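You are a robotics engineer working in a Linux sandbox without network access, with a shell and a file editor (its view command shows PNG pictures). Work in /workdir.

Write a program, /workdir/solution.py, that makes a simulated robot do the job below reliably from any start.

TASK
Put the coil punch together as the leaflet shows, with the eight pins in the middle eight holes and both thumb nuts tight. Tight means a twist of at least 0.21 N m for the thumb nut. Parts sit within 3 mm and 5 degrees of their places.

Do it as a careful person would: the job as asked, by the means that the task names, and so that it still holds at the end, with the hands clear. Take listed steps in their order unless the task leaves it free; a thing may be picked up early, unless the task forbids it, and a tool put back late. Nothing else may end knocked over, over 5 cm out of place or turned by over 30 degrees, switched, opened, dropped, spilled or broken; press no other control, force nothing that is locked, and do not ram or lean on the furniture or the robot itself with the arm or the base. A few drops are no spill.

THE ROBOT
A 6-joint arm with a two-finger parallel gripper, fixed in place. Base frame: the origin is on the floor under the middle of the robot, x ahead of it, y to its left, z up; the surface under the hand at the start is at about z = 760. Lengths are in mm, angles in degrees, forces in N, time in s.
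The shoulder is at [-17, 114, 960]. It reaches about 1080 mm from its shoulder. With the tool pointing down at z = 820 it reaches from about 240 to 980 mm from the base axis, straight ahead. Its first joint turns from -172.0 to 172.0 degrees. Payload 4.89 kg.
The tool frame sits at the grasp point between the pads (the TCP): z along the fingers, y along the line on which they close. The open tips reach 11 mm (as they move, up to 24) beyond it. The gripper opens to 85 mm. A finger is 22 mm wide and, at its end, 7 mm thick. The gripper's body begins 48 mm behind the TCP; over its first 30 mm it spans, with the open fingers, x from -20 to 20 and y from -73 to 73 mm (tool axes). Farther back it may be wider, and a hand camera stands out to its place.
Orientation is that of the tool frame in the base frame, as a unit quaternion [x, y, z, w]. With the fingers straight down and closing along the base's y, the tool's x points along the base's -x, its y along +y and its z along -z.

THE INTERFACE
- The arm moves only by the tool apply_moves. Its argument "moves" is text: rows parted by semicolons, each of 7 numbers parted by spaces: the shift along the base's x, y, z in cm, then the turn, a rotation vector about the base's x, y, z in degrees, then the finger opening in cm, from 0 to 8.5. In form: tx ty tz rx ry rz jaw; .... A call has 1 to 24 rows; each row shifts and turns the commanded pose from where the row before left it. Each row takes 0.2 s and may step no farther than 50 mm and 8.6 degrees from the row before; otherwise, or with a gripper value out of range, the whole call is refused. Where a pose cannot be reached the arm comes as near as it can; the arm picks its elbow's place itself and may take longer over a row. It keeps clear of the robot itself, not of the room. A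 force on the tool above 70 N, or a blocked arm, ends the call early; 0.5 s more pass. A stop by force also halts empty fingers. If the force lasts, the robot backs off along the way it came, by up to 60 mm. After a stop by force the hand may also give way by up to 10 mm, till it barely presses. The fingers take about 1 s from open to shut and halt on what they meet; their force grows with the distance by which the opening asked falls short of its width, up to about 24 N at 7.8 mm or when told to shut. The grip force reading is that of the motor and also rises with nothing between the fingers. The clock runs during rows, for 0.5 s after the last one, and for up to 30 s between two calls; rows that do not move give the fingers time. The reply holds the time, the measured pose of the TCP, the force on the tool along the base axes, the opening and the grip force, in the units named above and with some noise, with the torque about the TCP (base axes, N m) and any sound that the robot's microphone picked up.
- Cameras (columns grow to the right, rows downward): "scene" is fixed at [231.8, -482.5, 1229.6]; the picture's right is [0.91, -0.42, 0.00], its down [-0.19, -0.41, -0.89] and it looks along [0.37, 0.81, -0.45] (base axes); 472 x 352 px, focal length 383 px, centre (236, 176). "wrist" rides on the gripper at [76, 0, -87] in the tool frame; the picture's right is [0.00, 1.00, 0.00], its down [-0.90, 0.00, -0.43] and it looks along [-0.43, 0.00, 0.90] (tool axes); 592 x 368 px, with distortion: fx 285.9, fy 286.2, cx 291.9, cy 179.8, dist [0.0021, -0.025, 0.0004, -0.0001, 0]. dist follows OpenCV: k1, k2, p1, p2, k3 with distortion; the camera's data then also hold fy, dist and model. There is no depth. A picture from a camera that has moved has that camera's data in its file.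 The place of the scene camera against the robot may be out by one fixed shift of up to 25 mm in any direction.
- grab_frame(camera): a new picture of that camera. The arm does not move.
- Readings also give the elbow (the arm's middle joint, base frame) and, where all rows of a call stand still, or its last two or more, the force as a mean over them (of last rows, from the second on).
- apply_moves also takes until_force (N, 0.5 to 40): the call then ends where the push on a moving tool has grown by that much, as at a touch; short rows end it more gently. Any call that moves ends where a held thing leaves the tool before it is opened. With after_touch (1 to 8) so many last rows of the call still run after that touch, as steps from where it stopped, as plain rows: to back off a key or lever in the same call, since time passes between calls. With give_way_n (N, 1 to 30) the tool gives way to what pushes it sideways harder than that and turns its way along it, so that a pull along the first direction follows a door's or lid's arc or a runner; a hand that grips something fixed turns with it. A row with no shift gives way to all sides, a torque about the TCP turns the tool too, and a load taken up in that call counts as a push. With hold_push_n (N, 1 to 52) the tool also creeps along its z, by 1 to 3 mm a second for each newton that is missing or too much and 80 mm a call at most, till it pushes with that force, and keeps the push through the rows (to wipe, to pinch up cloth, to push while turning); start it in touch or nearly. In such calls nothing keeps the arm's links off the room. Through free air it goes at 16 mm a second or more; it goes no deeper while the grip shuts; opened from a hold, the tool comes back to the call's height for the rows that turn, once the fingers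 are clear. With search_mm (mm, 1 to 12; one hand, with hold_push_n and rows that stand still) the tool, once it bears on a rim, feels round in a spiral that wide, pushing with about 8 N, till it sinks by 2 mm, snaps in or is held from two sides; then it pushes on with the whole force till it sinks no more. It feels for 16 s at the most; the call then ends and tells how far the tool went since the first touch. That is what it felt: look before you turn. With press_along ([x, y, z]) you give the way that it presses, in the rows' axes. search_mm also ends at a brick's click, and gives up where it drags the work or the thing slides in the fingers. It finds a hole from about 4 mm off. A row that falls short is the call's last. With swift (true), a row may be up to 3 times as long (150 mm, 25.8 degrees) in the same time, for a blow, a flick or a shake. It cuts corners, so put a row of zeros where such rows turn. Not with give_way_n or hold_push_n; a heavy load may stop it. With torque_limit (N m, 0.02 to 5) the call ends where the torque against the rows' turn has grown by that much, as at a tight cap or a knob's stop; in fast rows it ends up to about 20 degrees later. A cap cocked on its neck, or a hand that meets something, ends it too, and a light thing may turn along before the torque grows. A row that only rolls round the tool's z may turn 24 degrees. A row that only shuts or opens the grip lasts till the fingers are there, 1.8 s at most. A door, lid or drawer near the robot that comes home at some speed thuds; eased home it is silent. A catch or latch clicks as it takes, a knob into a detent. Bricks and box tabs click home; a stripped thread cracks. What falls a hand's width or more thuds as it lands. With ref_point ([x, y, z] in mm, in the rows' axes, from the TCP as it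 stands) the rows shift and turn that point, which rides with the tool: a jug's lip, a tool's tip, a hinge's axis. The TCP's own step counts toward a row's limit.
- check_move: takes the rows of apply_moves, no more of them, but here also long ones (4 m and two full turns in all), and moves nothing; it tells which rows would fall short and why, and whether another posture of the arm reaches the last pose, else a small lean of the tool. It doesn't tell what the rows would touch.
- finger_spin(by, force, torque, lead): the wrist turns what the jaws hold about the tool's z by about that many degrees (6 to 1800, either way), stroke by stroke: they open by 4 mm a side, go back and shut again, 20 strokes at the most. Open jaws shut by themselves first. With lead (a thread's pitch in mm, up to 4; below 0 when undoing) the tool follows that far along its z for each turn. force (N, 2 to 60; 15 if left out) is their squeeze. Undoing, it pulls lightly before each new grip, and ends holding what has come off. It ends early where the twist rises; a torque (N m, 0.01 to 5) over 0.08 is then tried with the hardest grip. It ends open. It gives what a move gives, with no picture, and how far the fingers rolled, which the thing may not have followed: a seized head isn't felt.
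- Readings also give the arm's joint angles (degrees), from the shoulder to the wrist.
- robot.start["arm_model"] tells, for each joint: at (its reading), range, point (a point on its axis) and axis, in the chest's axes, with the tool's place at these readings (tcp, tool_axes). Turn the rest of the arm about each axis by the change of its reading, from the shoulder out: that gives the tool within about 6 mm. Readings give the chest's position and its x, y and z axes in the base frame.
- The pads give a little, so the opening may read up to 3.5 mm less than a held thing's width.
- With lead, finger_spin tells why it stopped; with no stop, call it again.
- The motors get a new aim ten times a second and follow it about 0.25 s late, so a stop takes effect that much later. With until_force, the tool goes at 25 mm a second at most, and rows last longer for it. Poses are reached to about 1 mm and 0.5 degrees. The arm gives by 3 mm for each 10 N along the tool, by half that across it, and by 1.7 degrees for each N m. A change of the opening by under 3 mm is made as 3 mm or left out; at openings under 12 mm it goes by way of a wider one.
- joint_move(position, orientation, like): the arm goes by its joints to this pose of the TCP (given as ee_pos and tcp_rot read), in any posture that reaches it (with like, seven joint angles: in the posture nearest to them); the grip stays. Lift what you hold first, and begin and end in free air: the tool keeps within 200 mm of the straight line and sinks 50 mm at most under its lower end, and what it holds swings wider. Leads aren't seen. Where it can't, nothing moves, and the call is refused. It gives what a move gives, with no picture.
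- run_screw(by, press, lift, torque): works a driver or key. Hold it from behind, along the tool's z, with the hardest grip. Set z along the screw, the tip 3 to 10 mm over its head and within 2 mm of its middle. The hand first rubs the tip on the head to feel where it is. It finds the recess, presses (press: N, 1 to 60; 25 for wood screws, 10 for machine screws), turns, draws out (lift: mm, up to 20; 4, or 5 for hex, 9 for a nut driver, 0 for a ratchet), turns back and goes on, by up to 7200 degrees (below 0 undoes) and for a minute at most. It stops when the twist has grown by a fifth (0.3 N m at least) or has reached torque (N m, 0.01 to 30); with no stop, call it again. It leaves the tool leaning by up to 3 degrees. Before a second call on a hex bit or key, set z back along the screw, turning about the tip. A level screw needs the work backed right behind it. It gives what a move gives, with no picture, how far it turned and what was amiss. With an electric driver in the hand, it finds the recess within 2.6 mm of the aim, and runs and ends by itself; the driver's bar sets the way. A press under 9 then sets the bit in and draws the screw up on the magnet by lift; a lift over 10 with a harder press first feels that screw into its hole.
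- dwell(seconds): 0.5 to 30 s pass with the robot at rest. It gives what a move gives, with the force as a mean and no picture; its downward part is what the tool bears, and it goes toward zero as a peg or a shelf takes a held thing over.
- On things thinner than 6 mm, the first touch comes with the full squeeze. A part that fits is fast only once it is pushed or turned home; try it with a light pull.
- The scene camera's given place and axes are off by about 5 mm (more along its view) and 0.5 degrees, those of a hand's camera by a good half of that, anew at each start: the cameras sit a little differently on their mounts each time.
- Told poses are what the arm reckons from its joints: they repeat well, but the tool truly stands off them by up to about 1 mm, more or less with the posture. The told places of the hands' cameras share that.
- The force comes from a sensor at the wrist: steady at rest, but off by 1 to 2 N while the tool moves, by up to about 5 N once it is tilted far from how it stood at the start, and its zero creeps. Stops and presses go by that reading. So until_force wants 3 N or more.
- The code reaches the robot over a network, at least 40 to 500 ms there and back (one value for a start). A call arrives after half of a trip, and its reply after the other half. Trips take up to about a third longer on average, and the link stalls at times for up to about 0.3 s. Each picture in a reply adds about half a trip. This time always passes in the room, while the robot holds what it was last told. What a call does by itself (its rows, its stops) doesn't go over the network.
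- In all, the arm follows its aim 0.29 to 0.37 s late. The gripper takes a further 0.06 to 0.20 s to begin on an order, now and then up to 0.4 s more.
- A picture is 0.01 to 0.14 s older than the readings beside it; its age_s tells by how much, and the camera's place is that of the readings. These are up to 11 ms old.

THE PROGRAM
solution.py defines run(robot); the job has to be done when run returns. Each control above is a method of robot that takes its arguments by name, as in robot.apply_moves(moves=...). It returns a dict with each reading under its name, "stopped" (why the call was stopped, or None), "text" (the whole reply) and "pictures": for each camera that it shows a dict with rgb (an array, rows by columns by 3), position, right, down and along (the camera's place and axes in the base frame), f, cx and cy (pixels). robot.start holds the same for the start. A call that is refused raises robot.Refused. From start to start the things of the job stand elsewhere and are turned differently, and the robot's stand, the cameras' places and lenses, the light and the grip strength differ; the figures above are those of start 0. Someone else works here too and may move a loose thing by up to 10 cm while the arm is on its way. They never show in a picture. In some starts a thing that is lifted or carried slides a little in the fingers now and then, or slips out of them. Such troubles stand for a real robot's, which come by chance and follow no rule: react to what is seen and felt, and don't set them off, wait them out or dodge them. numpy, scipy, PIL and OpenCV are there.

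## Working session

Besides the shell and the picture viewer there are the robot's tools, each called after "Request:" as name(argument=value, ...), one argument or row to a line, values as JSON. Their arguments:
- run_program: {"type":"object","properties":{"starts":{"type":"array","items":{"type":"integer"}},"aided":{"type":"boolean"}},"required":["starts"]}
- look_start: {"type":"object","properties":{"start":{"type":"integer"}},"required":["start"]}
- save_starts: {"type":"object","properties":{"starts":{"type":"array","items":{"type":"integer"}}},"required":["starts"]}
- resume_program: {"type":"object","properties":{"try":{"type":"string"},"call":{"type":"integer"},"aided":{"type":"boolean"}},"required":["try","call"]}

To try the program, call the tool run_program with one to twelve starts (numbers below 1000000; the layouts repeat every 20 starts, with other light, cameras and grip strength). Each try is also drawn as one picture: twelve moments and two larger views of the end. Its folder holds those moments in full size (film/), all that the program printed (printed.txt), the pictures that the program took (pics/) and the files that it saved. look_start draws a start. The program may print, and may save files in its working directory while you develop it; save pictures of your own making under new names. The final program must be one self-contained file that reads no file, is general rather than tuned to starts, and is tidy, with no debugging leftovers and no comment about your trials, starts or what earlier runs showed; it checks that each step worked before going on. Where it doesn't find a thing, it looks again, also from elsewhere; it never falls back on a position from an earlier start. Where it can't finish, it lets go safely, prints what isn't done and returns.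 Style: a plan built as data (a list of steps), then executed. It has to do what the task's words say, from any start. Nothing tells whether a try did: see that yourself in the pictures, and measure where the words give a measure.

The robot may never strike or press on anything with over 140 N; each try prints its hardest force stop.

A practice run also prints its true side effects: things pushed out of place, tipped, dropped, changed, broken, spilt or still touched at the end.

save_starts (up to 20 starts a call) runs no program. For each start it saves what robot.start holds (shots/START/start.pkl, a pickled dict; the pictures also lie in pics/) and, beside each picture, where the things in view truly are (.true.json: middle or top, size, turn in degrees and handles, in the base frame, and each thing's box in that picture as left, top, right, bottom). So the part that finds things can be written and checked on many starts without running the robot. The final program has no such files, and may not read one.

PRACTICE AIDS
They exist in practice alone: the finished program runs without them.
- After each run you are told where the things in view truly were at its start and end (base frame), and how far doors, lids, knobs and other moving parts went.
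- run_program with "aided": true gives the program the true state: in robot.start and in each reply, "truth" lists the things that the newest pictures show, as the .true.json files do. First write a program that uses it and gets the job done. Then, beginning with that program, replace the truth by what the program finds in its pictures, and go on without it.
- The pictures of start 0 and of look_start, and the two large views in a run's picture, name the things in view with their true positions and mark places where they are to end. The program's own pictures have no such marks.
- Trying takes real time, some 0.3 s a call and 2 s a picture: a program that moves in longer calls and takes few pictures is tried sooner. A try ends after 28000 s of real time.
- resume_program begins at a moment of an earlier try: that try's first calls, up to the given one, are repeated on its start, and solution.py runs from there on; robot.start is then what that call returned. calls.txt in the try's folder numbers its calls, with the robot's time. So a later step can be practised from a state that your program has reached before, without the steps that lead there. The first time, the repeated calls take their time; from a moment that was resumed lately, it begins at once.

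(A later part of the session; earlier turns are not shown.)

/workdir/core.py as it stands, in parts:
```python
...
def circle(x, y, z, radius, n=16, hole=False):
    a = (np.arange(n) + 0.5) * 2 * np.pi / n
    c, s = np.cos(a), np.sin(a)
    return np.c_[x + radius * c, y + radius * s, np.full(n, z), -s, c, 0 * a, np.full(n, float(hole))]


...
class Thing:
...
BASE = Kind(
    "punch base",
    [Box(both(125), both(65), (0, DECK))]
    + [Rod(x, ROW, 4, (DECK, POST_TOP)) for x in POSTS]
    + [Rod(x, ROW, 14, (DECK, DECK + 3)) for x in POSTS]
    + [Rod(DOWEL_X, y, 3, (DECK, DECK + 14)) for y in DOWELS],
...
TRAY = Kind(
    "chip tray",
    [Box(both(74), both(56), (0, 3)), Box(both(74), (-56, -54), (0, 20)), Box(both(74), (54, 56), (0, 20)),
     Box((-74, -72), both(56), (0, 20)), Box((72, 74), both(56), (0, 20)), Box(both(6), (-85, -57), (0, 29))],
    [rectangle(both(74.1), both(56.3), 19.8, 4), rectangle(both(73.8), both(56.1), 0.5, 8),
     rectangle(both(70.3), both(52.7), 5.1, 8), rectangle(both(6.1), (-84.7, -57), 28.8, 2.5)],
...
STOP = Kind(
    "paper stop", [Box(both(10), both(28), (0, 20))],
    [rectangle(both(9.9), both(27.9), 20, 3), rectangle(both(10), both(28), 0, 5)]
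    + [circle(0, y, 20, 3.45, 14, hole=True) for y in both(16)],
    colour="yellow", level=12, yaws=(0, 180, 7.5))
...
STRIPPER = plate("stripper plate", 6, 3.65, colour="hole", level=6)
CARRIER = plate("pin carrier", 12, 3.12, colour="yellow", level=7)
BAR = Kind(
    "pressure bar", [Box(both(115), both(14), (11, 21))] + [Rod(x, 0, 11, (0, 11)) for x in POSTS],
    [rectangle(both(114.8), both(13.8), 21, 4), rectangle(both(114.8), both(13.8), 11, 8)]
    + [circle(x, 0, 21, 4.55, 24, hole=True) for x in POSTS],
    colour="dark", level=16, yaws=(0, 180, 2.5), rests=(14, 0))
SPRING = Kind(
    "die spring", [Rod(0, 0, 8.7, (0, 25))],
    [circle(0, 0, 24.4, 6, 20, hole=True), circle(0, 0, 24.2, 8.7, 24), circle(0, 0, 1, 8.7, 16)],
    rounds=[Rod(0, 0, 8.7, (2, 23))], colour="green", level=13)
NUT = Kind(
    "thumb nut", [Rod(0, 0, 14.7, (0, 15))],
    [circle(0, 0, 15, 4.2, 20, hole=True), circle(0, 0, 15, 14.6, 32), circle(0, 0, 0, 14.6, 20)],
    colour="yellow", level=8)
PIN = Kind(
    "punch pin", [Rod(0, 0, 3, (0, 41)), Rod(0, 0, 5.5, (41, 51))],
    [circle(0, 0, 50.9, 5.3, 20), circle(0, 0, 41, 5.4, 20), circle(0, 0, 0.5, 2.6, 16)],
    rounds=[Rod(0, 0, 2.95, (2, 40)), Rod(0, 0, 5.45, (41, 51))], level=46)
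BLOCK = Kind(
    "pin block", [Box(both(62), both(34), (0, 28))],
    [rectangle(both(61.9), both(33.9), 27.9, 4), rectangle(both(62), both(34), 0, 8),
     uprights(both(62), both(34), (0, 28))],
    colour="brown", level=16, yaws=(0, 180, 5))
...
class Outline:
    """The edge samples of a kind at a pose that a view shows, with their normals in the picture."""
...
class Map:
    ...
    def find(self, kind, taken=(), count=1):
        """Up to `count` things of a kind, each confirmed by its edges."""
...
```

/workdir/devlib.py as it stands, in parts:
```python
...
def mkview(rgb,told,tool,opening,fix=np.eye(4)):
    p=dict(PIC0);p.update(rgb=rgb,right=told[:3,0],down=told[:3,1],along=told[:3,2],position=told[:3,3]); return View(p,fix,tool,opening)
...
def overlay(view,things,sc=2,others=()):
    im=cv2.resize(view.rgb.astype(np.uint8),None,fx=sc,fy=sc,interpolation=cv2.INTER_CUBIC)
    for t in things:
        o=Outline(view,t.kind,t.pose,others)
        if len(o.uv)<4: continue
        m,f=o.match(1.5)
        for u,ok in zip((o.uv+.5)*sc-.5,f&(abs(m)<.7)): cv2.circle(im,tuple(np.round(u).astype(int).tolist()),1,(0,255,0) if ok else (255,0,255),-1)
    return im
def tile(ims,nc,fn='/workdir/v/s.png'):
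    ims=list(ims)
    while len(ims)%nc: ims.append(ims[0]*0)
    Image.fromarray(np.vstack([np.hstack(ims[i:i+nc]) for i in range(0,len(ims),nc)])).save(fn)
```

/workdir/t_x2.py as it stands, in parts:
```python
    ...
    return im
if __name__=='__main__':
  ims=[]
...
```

```bash
cd /workdir && cat > show.py <<'EOF'
from devlib import *
KINDS={k.name:k for k in (BASE,TRAY,STOP,STRIPPER,CARRIER,BAR,SPRING,NUT,PIN,BLOCK)}
def rundir(r): return glob.glob(f'/workdir/runs/{r}*')[0]
def load(r,n):
    d=pickle.load(open(f'{rundir(r)}/v{n:03d}.pkl','rb')); v=mkview(*d['v'])
    if d['load']: v.load=Thing(KINDS[d['load'][0]],d['load'][1])
    v.things=[Thing(KINDS[k],T) for k,T in d['things']]; v.leaf=d['leaf']
    return v
if __name__=='__main__':
    r=sys.argv[1]; sc=float(sys.argv[2]); nc=int(sys.argv[3]); crop=eval(sys.argv[4]) or (0,592,0,368); ims=[]
    for a in sys.argv[5:]:
        v=load(r,int(a.rstrip('o')))
        if a.endswith('o'):
            im=overlay(v,[],sc); 
            for t in v.things:
                w=copy(v); own=v.load and np.allclose(t.pose,v.load.pose)
                if own: w.load=None
                o=Outline(w,t.kind,t.pose,[x for x in v.things if x is not t and not(own)])
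                for u in (o.uv+.5)*sc-.5: cv2.circle(im,tuple(np.round(u).astype(int).tolist()),1,(255,0,255),-1)
        else: im=overlay(v,[],sc)
        im=im[int(crop[2]*sc):int(crop[3]*sc),int(crop[0]*sc):int(crop[1]*sc)].copy(); cv2.putText(im,a,(4,16),0,.5,(255,0,0),2); ims.append(im)
    tile(ims,nc)
EOF
python3 show.py 014 1.25 2 None 19o 28o 20 29; cp v/s.png v/s1.png; python3 show.py 014 3 4 "(240,345,90,270)" 43 46 47 48
```

```text
(no output)
```

View /workdir/v/s1.png

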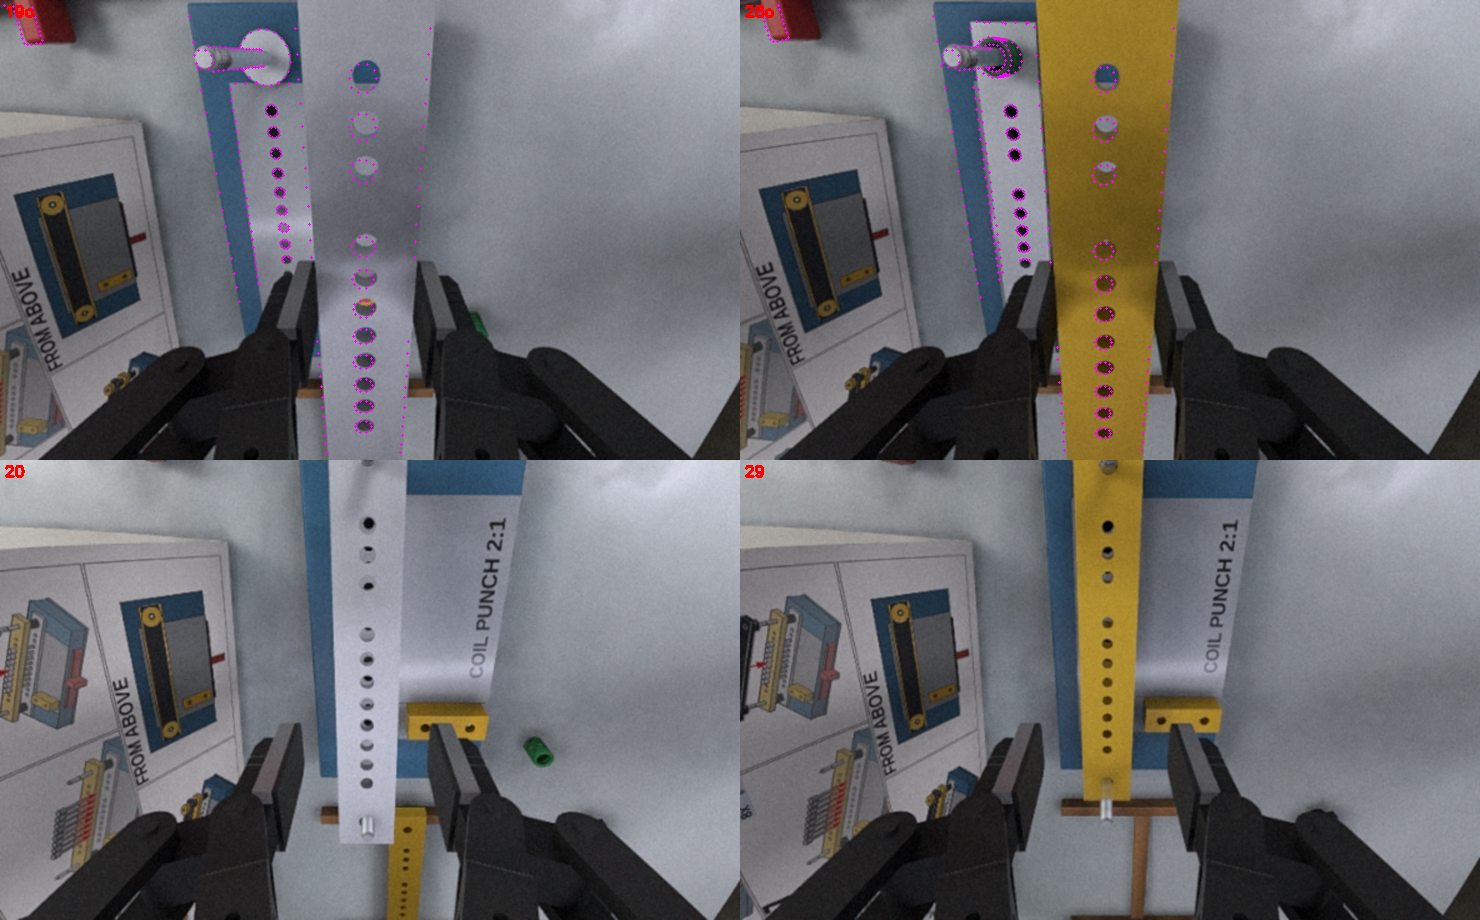

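View /workdir/v/s.png

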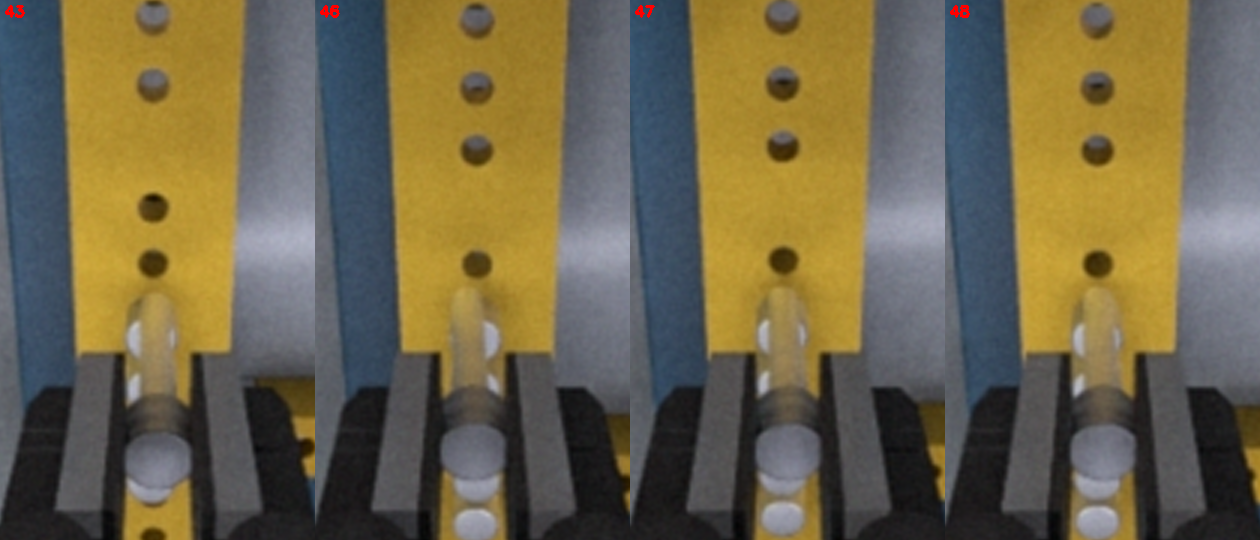

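```bash
cd /workdir && cat > solution.py <<'EOF'
def run(robot):
    def mv(m,**k):
        r=robot.apply_moves(moves=m,**k); print(m[:30],k,'->',r['stopped'],r['ee_pos'],r['tcp_rot'],r['wrist_force'],r['width'],repr(r['text'][:r['text'].find('time_s')]),r['time_s']); return r
    print(robot.start['ee_pos'],robot.start['time_s'],list(robot.start))
    z='0 0 0 0 0 0 0'
    mv(';'.join([z]*4),hold_push_n=5,search_mm=3)
    robot.grab_frame(camera='wrist')
    mv(';'.join([z]*4),hold_push_n=5,search_mm=3)
    robot.grab_frame(camera='wrist')
EOF
```

```text
(no output)
```

Request:
resume_program(
  try="014_start15",
  call=358,
)

```text
start 15: the program ran to its end; ended at 573 s after 4 calls; force stops 0; side effects: die pin2 is still touched; picture: runs/015_start15/film.png
truly, at the start (base frame, mm): punch base middle [738.0, 215.0, 823.0], turned -91.0 degrees; chip tray middle [905.0, 34.0, 775.0], turned -177.0 degrees; paper stop middle [612.0, -22.0, 770.0], turned -5.0 degrees; stripper plate middle [663.0, 511.0, 777.0], turned -90.0 degrees; pin carrier middle [728.0, 511.0, 780.0], turned -90.0 degrees; pressure bar middle [510.0, 529.0, 770.0], turned 108.0 degrees; punch pin middle [687.0, 10.0, 790.0], turned -78.0 degrees; punch pin middle [693.0, -19.0, 790.0], turned -78.0 degrees; punch pin middle [699.0, -49.0, 790.0], turned -78.0 degrees; punch pin middle [705.0, -78.0, 790.0], turned -78.0 degrees; punch pin middle [722.0, 17.0, 790.0], turned -78.0 degrees; punch pin middle [728.0, -12.0, 790.0], turned -78.0 degrees; punch pin middle [734.0, -41.0, 790.0], turned -78.0 degrees; punch pin middle [741.0, -71.0, 790.0], turned -78.0 degrees; die spring middle [467.0, -25.0, 772.0], turned -23.0 degrees; die spring middle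 [613.0, 333.0, 772.0], turned 9.0 degrees
truly, at the end (base frame, mm): punch base middle [738.0, 215.0, 823.0], turned -91.0 degrees; chip tray middle [905.0, 34.0, 775.0], turned -177.0 degrees; paper stop middle [708.0, 278.0, 810.0], turned 89.0 degrees; stripper plate middle [764.0, 215.0, 806.0], turned -91.0 degrees; pin carrier middle [763.0, 215.0, 840.0], turned -91.0 degrees; pressure bar middle [510.0, 529.0, 770.0], turned 108.0 degrees; punch pin middle [763.0, 247.0, 831.0], turned 89.0 degrees; punch pin middle [763.0, 222.0, 831.0], turned 89.0 degrees; punch pin middle [762.0, 196.0, 835.0], turned 100.0 degrees; punch pin middle [705.0, -78.0, 790.0], turned -78.0 degrees; punch pin middle [764.0, 260.0, 831.0], turned 129.0 degrees; punch pin middle [763.0, 234.0, 831.0], turned 129.0 degrees; punch pin middle [763.0, 209.0, 831.0], turned 132.0 degrees; punch pin middle [741.0, -71.0, 790.0], turned -78.0 degrees; die spring middle [761.0, 117.0, 821.0], turned -14.0 degrees; thumb nut middle [597.0, -103.0, 767.0], turned -114.0 degrees
[764.0, 192.4, 916.1] 543.8 ['stopped', 'text', 'time_s', 'ee_pos', 'tcp_rot', 'wrist_force', 'wrist_torque', 'width', 'finger_force', 'joint angles', 'elbow', "joints allow a turn about the tool's z of", 'chest position', 'chest axes', 'pictures', 'arm_model']
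0 0 0 0 0 0 0;0 0 0 0 0 0 0;0  {'hold_push_n': 5, 'search_mm': 3} -> None [760.9, 191.6, 912.0] [-0.701, 0.712, 0.015, 0.011] [1.2, -2.8, 4.1] 10.8 '' 561.3
0 0 0 0 0 0 0;0 0 0 0 0 0 0;0  {'hold_push_n': 5, 'search_mm': 3} -> stopped in row 4: it sank and bears again, or is held from two sides; the commanded pose is now the measured one [764.0, 190.7, 874.3] [-0.704, 0.709, 0.041, 0.003] [-0.6, -1.7, 1.2] 10.8 '' 572.9
```

Request:
resume_program(
  try="014_start15",
  call=90,
)

```text
start 15: the program ran to its end; ended at 167 s after 4 calls; force stops 0; side effects: die stripper is still touched; picture: runs/016_start15/film.png
truly, at the start (base frame, mm): punch base middle [738.0, 215.0, 823.0], turned -91.0 degrees; chip tray middle [905.0, 34.0, 775.0], turned -177.0 degrees; paper stop middle [612.0, -22.0, 770.0], turned -5.0 degrees; stripper plate middle [663.0, 511.0, 777.0], turned -90.0 degrees; pin carrier middle [728.0, 511.0, 780.0], turned -90.0 degrees; pressure bar middle [510.0, 529.0, 770.0], turned 108.0 degrees; punch pin middle [687.0, 10.0, 790.0], turned -78.0 degrees; punch pin middle [693.0, -19.0, 790.0], turned -78.0 degrees; punch pin middle [699.0, -49.0, 790.0], turned -78.0 degrees; punch pin middle [705.0, -78.0, 790.0], turned -78.0 degrees; punch pin middle [722.0, 17.0, 790.0], turned -78.0 degrees; punch pin middle [728.0, -12.0, 790.0], turned -78.0 degrees; punch pin middle [734.0, -41.0, 790.0], turned -78.0 degrees; punch pin middle [741.0, -71.0, 790.0], turned -78.0 degrees; die spring middle [467.0, -25.0, 772.0], turned -23.0 degrees; die spring middle [613.0, 333.0, 772.0], turned 9.0 degrees
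truly, at the end (base frame, mm): punch base middle [738.0, 215.0, 823.0], turned -91.0 degrees; chip tray middle [905.0, 34.0, 775.0], turned -177.0 degrees; paper stop middle [708.0, 278.0, 810.0], turned 89.0 degrees; stripper plate middle [764.0, 214.0, 806.0], turned -91.0 degrees; pin carrier middle [728.0, 511.0, 780.0], turned -90.0 degrees; pressure bar middle [510.0, 529.0, 770.0], turned 108.0 degrees; punch pin middle [687.0, 10.0, 790.0], turned -78.0 degrees; punch pin middle [693.0, -19.0, 790.0], turned -78.0 degrees; punch pin middle [699.0, -49.0, 790.0], turned -78.0 degrees; punch pin middle [705.0, -78.0, 790.0], turned -78.0 degrees; punch pin middle [722.0, 17.0, 790.0], turned -78.0 degrees; punch pin middle [728.0, -12.0, 790.0], turned -78.0 degrees; punch pin middle [734.0, -41.0, 790.0], turned -78.0 degrees; punch pin middle [741.0, -71.0, 790.0], turned -78.0 degrees; die spring middle [467.0, -25.0, 772.0], turned -23.0 degrees; die spring middle [613.0, 333.0, 772.0], turned 9.0 degrees
[764.1, 215.8, 900.2] 136.0 ['stopped', 'text', 'time_s', 'ee_pos', 'tcp_rot', 'wrist_force', 'wrist_torque', 'width', 'finger_force', 'joint angles', 'elbow', "joints allow a turn about the tool's z of", 'chest position', 'chest axes', 'pictures', 'arm_model']
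0 0 0 0 0 0 0;0 0 0 0 0 0 0;0  {'hold_push_n': 5, 'search_mm': 3} -> None [762.4, 214.7, 826.0] [-0.7, 0.713, -0.024, 0.019] [-1.1, -0.6, 1.0] 34.1 '' 149.4
0 0 0 0 0 0 0;0 0 0 0 0 0 0;0  {'hold_push_n': 5, 'search_mm': 3} -> None [763.3, 215.4, 825.1] [-0.703, 0.711, -0.012, 0.014] [-3.3, 1.5, 0.4] 34.1 '' 166.4
```

```bash
cd /workdir && ls src runs | tr '\n' ' '; cat > solution.py <<'EOF'
import pickle,numpy as np
def run(robot):
    out=[]
    def go(d):
        n=int(np.ceil(np.linalg.norm(d)/30)); r=robot.apply_moves(moves=';'.join(['%f %f %f 0 0 0 0'%tuple(np.array(d)/10/n)]*n+['0 0 0 0 0 0 0']))
        out.append(robot.grab_frame(camera='wrist')['pictures']['wrist']['rgb'])
    go((0,0,10)); go((28,0,0)); go((-70,0,0)); go((-100,0,0)); go((0,0,100)); go((142,0,-40))
    pickle.dump(out,open('o.pkl','wb'))
EOF
```

```text
runs: 002_start1 003_start0 004_start1 005_start1 006_start1 007_start20 007_start21 007_start22 007_start23 007_start24 007_start25 007_start26 007_start27 007_start28 007_start29 008_start2 009_start10 009_start11 009_start12 009_start13 009_start14 009_start15 009_start16 009_start17 009_start18 009_start19 010_start15 011_start15 012_start15 013_start15 014_start15 015_start15 016_start15  src: a_head.py b_shapes.py c_view.py d_find.py e_arm.py f_bench.py g_hand.py h_work.py 
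```

Request:
resume_program(
  try="014_start15",
  call=358,
)

```text
start 15: the program ran to its end; ended at 554 s after 12 calls; force stops 0; side effects: die pin2 is still touched; picture: runs/017_start15/film.png
truly, at the start (base frame, mm): punch base middle [738.0, 215.0, 823.0], turned -91.0 degrees; chip tray middle [905.0, 34.0, 775.0], turned -177.0 degrees; paper stop middle [612.0, -22.0, 770.0], turned -5.0 degrees; stripper plate middle [663.0, 511.0, 777.0], turned -90.0 degrees; pin carrier middle [728.0, 511.0, 780.0], turned -90.0 degrees; pressure bar middle [510.0, 529.0, 770.0], turned 108.0 degrees; punch pin middle [687.0, 10.0, 790.0], turned -78.0 degrees; punch pin middle [693.0, -19.0, 790.0], turned -78.0 degrees; punch pin middle [699.0, -49.0, 790.0], turned -78.0 degrees; punch pin middle [705.0, -78.0, 790.0], turned -78.0 degrees; punch pin middle [722.0, 17.0, 790.0], turned -78.0 degrees; punch pin middle [728.0, -12.0, 790.0], turned -78.0 degrees; punch pin middle [734.0, -41.0, 790.0], turned -78.0 degrees; punch pin middle [741.0, -71.0, 790.0], turned -78.0 degrees; die spring middle [467.0, -25.0, 772.0], turned -23.0 degrees; die spring middle [613.0, 333.0, 772.0], turned 9.0 degrees
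truly, at the end (base frame, mm): punch base middle [738.0, 215.0, 823.0], turned -91.0 degrees; chip tray middle [905.0, 34.0, 775.0], turned -177.0 degrees; paper stop middle [708.0, 278.0, 810.0], turned 89.0 degrees; stripper plate middle [764.0, 215.0, 806.0], turned -91.0 degrees; pin carrier middle [764.0, 215.0, 840.0], turned -91.0 degrees; pressure bar middle [510.0, 529.0, 770.0], turned 108.0 degrees; punch pin middle [764.0, 222.0, 831.0], turned 89.0 degrees; punch pin middle [764.0, 198.0, 945.0], turned 89.0 degrees; punch pin middle [705.0, -78.0, 790.0], turned -78.0 degrees; punch pin middle [765.0, 234.0, 831.0], turned 129.0 degrees; punch pin middle [764.0, 209.0, 831.0], turned 130.0 degrees; punch pin middle [741.0, -71.0, 790.0], turned -78.0 degrees; die spring middle [762.0, 117.0, 821.0], turned -14.0 degrees; thumb nut middle [597.0, -103.0, 767.0], turned -114.0 degrees; thumb nut middle [513.0, -180.0, 767.0], turned 131.0 degrees; leaflet middle [980.0, 355.0, 893.0], turned -96.0 degrees
```

```bash
cd /workdir && cat > t_a.py <<'EOF'
from devlib import *
o=pickle.load(open(sorted(glob.glob('runs/*/o.pkl'))[-1],'rb'))
tile([cv2.resize(np.ascontiguousarray(x[160:260,262:322]),None,fx=4,fy=4,interpolation=cv2.INTER_CUBIC) for x in o],6)
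EOF
python3 t_a.py
```

```text
(no output)
```

View /workdir/v/s.png

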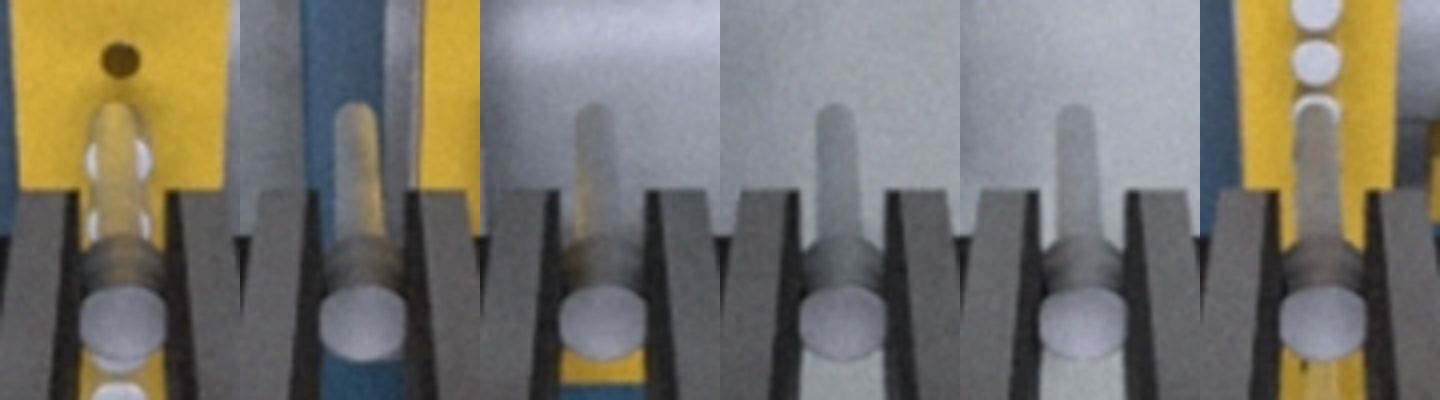

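```bash
cd /workdir && ls && wc -l src/*.py && cat src/a_head.py src/b_shapes.py
```

```text
build.sh
core.py
dev_log.py
dev_survey.py
dev_x1.py
dev_x2.py
devlib.py
g1.py
g1b.py
g2.py
g3.py
geo.py
geofit.py
layouts.pkl
lg
lib0.py
mont.py
p1.pkl
pics
runs
sheet.py
shots
show.py
solution.py
src
start0
t_a.py
t_find.py
t_leaf.py
t_x.py
t_x2.py
t_x3.py
v
  104 src/a_head.py
  242 src/b_shapes.py
  307 src/c_view.py
  123 src/d_find.py
  169 src/e_arm.py
   97 src/f_bench.py
  251 src/g_hand.py
  128 src/h_work.py
 1421 total
"""Assembles the coil punch in the order of its leaflet.

Lengths are in mm and angles in degrees. A pose is a 4 x 4 matrix; the frame of a part lies in the
middle of its underside. Parts are found by their colours in pictures of the hand camera and then
measured by fitting their edges, on the table, in the fingers and in their places.
"""
from copy import copy
from dataclasses import dataclass, field
from functools import cached_property, lru_cache

import cv2
import numpy as np
from scipy import ndimage
from scipy.spatial import cKDTree
from scipy.spatial.transform import Rotation

TABLE = 760.0


class Trouble(Exception):
    """A step went wrong; it may be tried again."""


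# ---------------------------------------------------------------- poses

def pose(x=0.0, y=0.0, z=0.0, yaw=0.0):
    c, s = np.cos(np.radians(yaw)), np.sin(np.radians(yaw))
    return np.array([[c, -s, 0, x], [s, c, 0, y], [0, 0, 1, z], [0, 0, 0, 1]], float)


def motion(six):
    """The pose for a shift and a rotation vector."""
    T = np.eye(4)
    T[:3, :3] = cv2.Rodrigues(np.radians(np.asarray(six[3:], float)))[0]
    T[:3, 3] = six[:3]
    return T


def turn(x=0.0, y=0.0, z=0.0):
    return motion([0, 0, 0, x, y, z])


def rotvec(R):
    return Rotation.from_matrix(R[:3, :3]).as_rotvec(degrees=True)


def six_of(T):
    return np.r_[T[:3, 3], rotvec(T)]


def inv(T):
    out = np.eye(4)
    out[:3, :3] = T[:3, :3].T
    out[:3, 3] = -T[:3, :3].T @ T[:3, 3]
    return out


def apply(T, points):
    return np.asarray(points) @ T[:3, :3].T + T[:3, 3]


def nudged(T, step, pivot):
    """The pose after a small motion about a pivot that is given in its own frame."""
    return T @ pivot @ motion(step) @ inv(pivot)


def shifted(T, shift):
    out = T.copy()
    out[:3, 3] += shift
    return out


def raised(T, height):
    return shifted(T, [0, 0, height])


def yaw_of(T):
    return np.degrees(np.arctan2(-T[0, 1], T[1, 1]))


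def wrap(angle):
    return (angle + 180) % 360 - 180


def apart(A, B):
    return float(np.hypot(*(A[:2, 3] - B[:2, 3])))


def angle_between(A, B):
    return float(np.linalg.norm(rotvec(inv(A) @ B)))


def span(reach, step):
    n = int(np.ceil(reach / step - 1e-9))
    return np.arange(-n, n + 1) * step


def grid(*axes):
    return np.stack(np.meshgrid(*axes, indexing="ij"), -1).reshape(-1, len(axes))


SAME, DOWN = np.eye(4), turn(y=180)


# ---------------------------------------------------------------- shapes

class Box:
    def __init__(self, x, y, z):
        self.lo, self.hi = np.array([x, y, z], float).T

    def cuts(self, eye, rays, grow):
        """Which of the stretches from the eye to eye + ray pass through the solid."""
        with np.errstate(divide="ignore", invalid="ignore"):
            a, b = (self.lo - grow - eye) / rays, (self.hi + grow - eye) / rays
        enter, leave = np.minimum(a, b).max(-1), np.maximum(a, b).min(-1)
        return (enter < leave) & (enter < 1) & (leave > 0)

    def covers(self, xy, grow=0.0):
        return ((xy > self.lo[:2] - grow) & (xy < self.hi[:2] + grow)).all(-1)

    def skin(self, step):
        counts = np.ceil((self.hi - self.lo) / step).astype(int) + 1
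        points = grid(*[np.linspace(a, b, n) for a, b, n in zip(self.lo, self.hi, counts)])
        return points[((points == self.lo) | (points == self.hi)).any(1)]


class Rod:
    """An upright cylinder."""

    def __init__(self, x, y, radius, z):
        self.xy, self.radius, self.z = np.array([x, y], float), radius, np.array(z, float)

    def cuts(self, eye, rays, grow):
        off = eye[:2] - self.xy
        a, b = (rays[..., :2] ** 2).sum(-1) + 1e-9, rays[..., :2] @ off
        root = np.sqrt(np.maximum(b * b - a * (off @ off - (self.radius + grow) ** 2), 0))
        with np.errstate(divide="ignore", invalid="ignore"):
            low, high = ((h - eye[2]) / rays[..., 2] for h in self.z + [-grow, grow])
        enter = np.maximum((-b - root) / a, np.minimum(low, high))
        leave = np.minimum((-b + root) / a, np.maximum(low, high))
        return (enter < leave) & (enter < 1) & (leave > 0)

    def covers(self, xy, grow=0.0):
        return np.linalg.norm(xy - self.xy, axis=-1) < self.radius + grow

    def skin(self, step):
        count = int(2 * np.pi * self.radius / step) + 4
        levels = np.linspace(*self.z, int(np.ceil(np.ptp(self.z) / step)) + 1)
        return np.vstack([circle(*self.xy, z, self.radius, count)[:, :3] for z in levels])

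    def flanks(self, eye):
        """The two lines of the outline, as seen from the eye."""
        off = eye[:2] - self.xy
        half = np.arccos(min(1.0, self.radius / max(np.hypot(*off), 1e-6)))
        angles = np.arctan2(off[1], off[0]) + np.array([half, -half])
        feet = self.xy + self.radius * np.c_[np.cos(angles), np.sin(angles)]
        step = max(1.5, np.ptp(self.z) / 14)
        return np.vstack([line([*p, self.z[0]], [*p, self.z[1]], step) for p in feet])


# Edges are tables of samples: point, direction, and whether the left side is known to be the darker.

def line(a, b, step=6.0):
    a, b = np.array(a, float), np.array(b, float)
    length = np.linalg.norm(b - a)
    n = max(3, int(length / step))
    share = (np.arange(n)[:, None] + 0.5) / n
    return np.c_[a + share * (b - a), np.tile((b - a) / length, (n, 1)), np.zeros(n)]


def circle(x, y, z, radius, n=16, hole=False):
    a = (np.arange(n) + 0.5) * 2 * np.pi / n
    c, s = np.cos(a), np.sin(a)
    return np.c_[x + radius * c, y + radius * s, np.full(n, z), -s, c, 0 * a, np.full(n, float(hole))]


def rectangle(x, y, z, step=6.0):
    corners = [(x[0], y[0], z), (x[1], y[0], z), (x[1], y[1], z), (x[0], y[1], z)]
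    return np.vstack([line(corners[i - 1], corners[i], step) for i in range(4)])


def uprights(x, y, z):
    return np.vstack([line([a, b, z[0]], [a, b, z[1]], 4) for a in x for b in y])


def both(half):
    return (-half, half)


@dataclass(eq=False)
class Kind:
    """What a sort of thing looks like and how it is held."""
    name: str
    solids: list
    edges: list
    rounds: list = field(default_factory=list)      # cylinders whose outline can be seen
    colour: str = "white"
    level: float = 0.0                              # height at which its colour is sought
    bare: list = field(default_factory=list)        # patches on it without that colour
    yaws: tuple = (0,)                              # headings to try, as arguments of arange
    rests: tuple = (0,)                             # heights above the table at which it may lie

    @cached_property
    def samples(self):
        return np.vstack(self.edges)

    @cached_property
    def skin(self):
        return np.vstack([solid.skin(5.0) for solid in self.solids])

    @cached_property
    def radius(self):
        return float(np.hypot(*self.skin[:, :2].T).max())

    def seen_from(self, eye):
        return np.vstack([self.samples] + [rod.flanks(eye) for rod in self.rounds])

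    def covers(self, xy, grow=0.0):
        return np.any([solid.covers(xy, grow) for solid in self.solids], axis=0)


@dataclass(eq=False)
class Thing:
    kind: Kind
    pose: np.ndarray
    riders: list = field(default_factory=list)      # things that sit in or on it

    def move_to(self, T):
        for rider in self.riders:
            rider.move_to(T @ inv(self.pose) @ rider.pose)
        self.pose = T

    @property
    def skin(self):
        return apply(self.pose, self.kind.skin)

    def covers(self, xy, grow=0.0):
        return self.kind.covers((xy - self.pose[:2, 3]) @ self.pose[:2, :2], grow)


# ---------------------------------------------------------------- the parts

DECK, ROW, POST_TOP = 40.0, 25.0, 125.0
POSTS = (-98.0, 98.0)
HOLES = (np.arange(12) - 5.5) * 12.7
DOWEL_X, DOWELS = -62.5, (-48.0, -16.0)
NESTS = [(x, y) for x in (-45, -15, 15, 45) for y in (-18, 18)]

BASE = Kind(
    "punch base",
    [Box(both(125), both(65), (0, DECK))]
    + [Rod(x, ROW, 4, (DECK, POST_TOP)) for x in POSTS]
    + [Rod(x, ROW, 14, (DECK, DECK + 3)) for x in POSTS]
    + [Rod(DOWEL_X, y, 3, (DECK, DECK + 14)) for y in DOWELS],
    [rectangle(both(85), (-64.6, 47.5), DECK), rectangle(both(124.7), both(64.7), DECK - 1, 12)]
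    + [circle(x, ROW, DECK, 3.25, 8, hole=True) for x in HOLES]
    + [circle(x, ROW, DECK + 2.9, 14, 20) for x in POSTS]
    + [circle(x, ROW, POST_TOP, 3, 8) for x in POSTS],
    rounds=[Rod(x, ROW, 4, (DECK + 6, POST_TOP - 3)) for x in POSTS],
    colour="blue", level=DECK - 6, bare=[Box(both(85), (-80, 47), (0, 1))], yaws=(0, 360, 5))

TRAY = Kind(
    "chip tray",
    [Box(both(74), both(56), (0, 3)), Box(both(74), (-56, -54), (0, 20)), Box(both(74), (54, 56), (0, 20)),
     Box((-74, -72), both(56), (0, 20)), Box((72, 74), both(56), (0, 20)), Box(both(6), (-85, -57), (0, 29))],
    [rectangle(both(74.1), both(56.3), 19.8, 4), rectangle(both(73.8), both(56.1), 0.5, 8),
     rectangle(both(70.3), both(52.7), 5.1, 8), rectangle(both(6.1), (-84.7, -57), 28.8, 2.5)],
    colour="red", level=12, yaws=(0, 360, 5))

STOP = Kind(
    "paper stop", [Box(both(10), both(28), (0, 20))],
    [rectangle(both(9.9), both(27.9), 20, 3), rectangle(both(10), both(28), 0, 5)]
    + [circle(0, y, 20, 3.45, 14, hole=True) for y in both(16)],
    colour="yellow", level=12, yaws=(0, 180, 7.5))


def plate(name, thickness, bore, **looks):
    """A perforated plate; one mark of its row is blank, which tells its ends apart."""
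    return Kind(
        name, [Box(both(115), both(17), (0, thickness))],
        [rectangle(both(115), both(17), thickness), rectangle(both(115), both(17), 0, 12)]
        + [circle(x, 0, thickness, bore, 10, hole=True) for x in np.delete(HOLES, 8)]
        + [circle(x, 0, thickness, 4.35, 16, hole=True) for x in POSTS],
        yaws=(0, 180, 2.5), rests=(14, 0), **looks)


STRIPPER = plate("stripper plate", 6, 3.65, colour="hole", level=6)
CARRIER = plate("pin carrier", 12, 3.12, colour="yellow", level=7)

BAR = Kind(
    "pressure bar", [Box(both(115), both(14), (11, 21))] + [Rod(x, 0, 11, (0, 11)) for x in POSTS],
    [rectangle(both(114.8), both(13.8), 21, 4), rectangle(both(114.8), both(13.8), 11, 8)]
    + [circle(x, 0, 21, 4.55, 24, hole=True) for x in POSTS],
    colour="dark", level=16, yaws=(0, 180, 2.5), rests=(14, 0))

SPRING = Kind(
    "die spring", [Rod(0, 0, 8.7, (0, 25))],
    [circle(0, 0, 24.4, 6, 20, hole=True), circle(0, 0, 24.2, 8.7, 24), circle(0, 0, 1, 8.7, 16)],
    rounds=[Rod(0, 0, 8.7, (2, 23))], colour="green", level=13)

NUT = Kind(
    "thumb nut", [Rod(0, 0, 14.7, (0, 15))],
    [circle(0, 0, 15, 4.2, 20, hole=True), circle(0, 0, 15, 14.6, 32), circle(0, 0, 0, 14.6, 20)],
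    colour="yellow", level=8)

PIN = Kind(
    "punch pin", [Rod(0, 0, 3, (0, 41)), Rod(0, 0, 5.5, (41, 51))],
    [circle(0, 0, 50.9, 5.3, 20), circle(0, 0, 41, 5.4, 20), circle(0, 0, 0.5, 2.6, 16)],
    rounds=[Rod(0, 0, 2.95, (2, 40)), Rod(0, 0, 5.45, (41, 51))], level=46)

BLOCK = Kind(
    "pin block", [Box(both(62), both(34), (0, 28))],
    [rectangle(both(61.9), both(33.9), 27.9, 4), rectangle(both(62), both(34), 0, 8),
     uprights(both(62), both(34), (0, 28))],
    colour="brown", level=16, yaws=(0, 180, 5))


def fingertip(opening):
    """How far the tips reach beyond the tool's origin."""
    return 24.3 - 57.15 + np.sqrt(57.15 ** 2 - (opening / 2 - 5.7) ** 2)


def hand(opening):
    """The gripper with its camera, in the tool's frame."""
    tip, side = fingertip(opening), opening / 2
    solids = [Box(both(20), both(73), (-85, -48)), Rod(0, 0, 40, (-200, -75)),
              Box((-56, 110), both(20), (-120, -78))]
    for half, inner, outer, low, high in ((11, 0, 7, 0, 38), (11, 7, 14, 6, 36), (13, 4, 22, 33, 46),
                                          (20, 0, 34, 44, 58), (20, -6, 46, 58, 75)):
        for sign in both(1):
            y = sorted(sign * np.minimum([side + inner, side + outer], [60, 73]))
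            solids.append(Box(both(half), y, (tip - high, tip - low)))
    return solids


@lru_cache(maxsize=None)
def hand_skin(opening):
    return np.vstack([solid.skin(6.0) for solid in hand(opening)])


# The leaflet: x to its right, y up the sheet. Its drawings are (x, y, half width, half height).
SHEET_SIZE, SHEET_LEAN = (420, 303), 30.0
DRAWINGS = [(-152, 220, 36, 18), (-55, 212, 34, 18), (50, 212, 42, 22), (151, 215, 34, 18),
            (-152, 125, 34, 16), (-52, 128, 34, 20), (50, 120, 40, 20), (151, 126, 30, 22),
            (-152, 38, 28, 18), (-28, 55, 42, 26), (125, 55, 53, 28), (-115, 287, 82, 9)]
```

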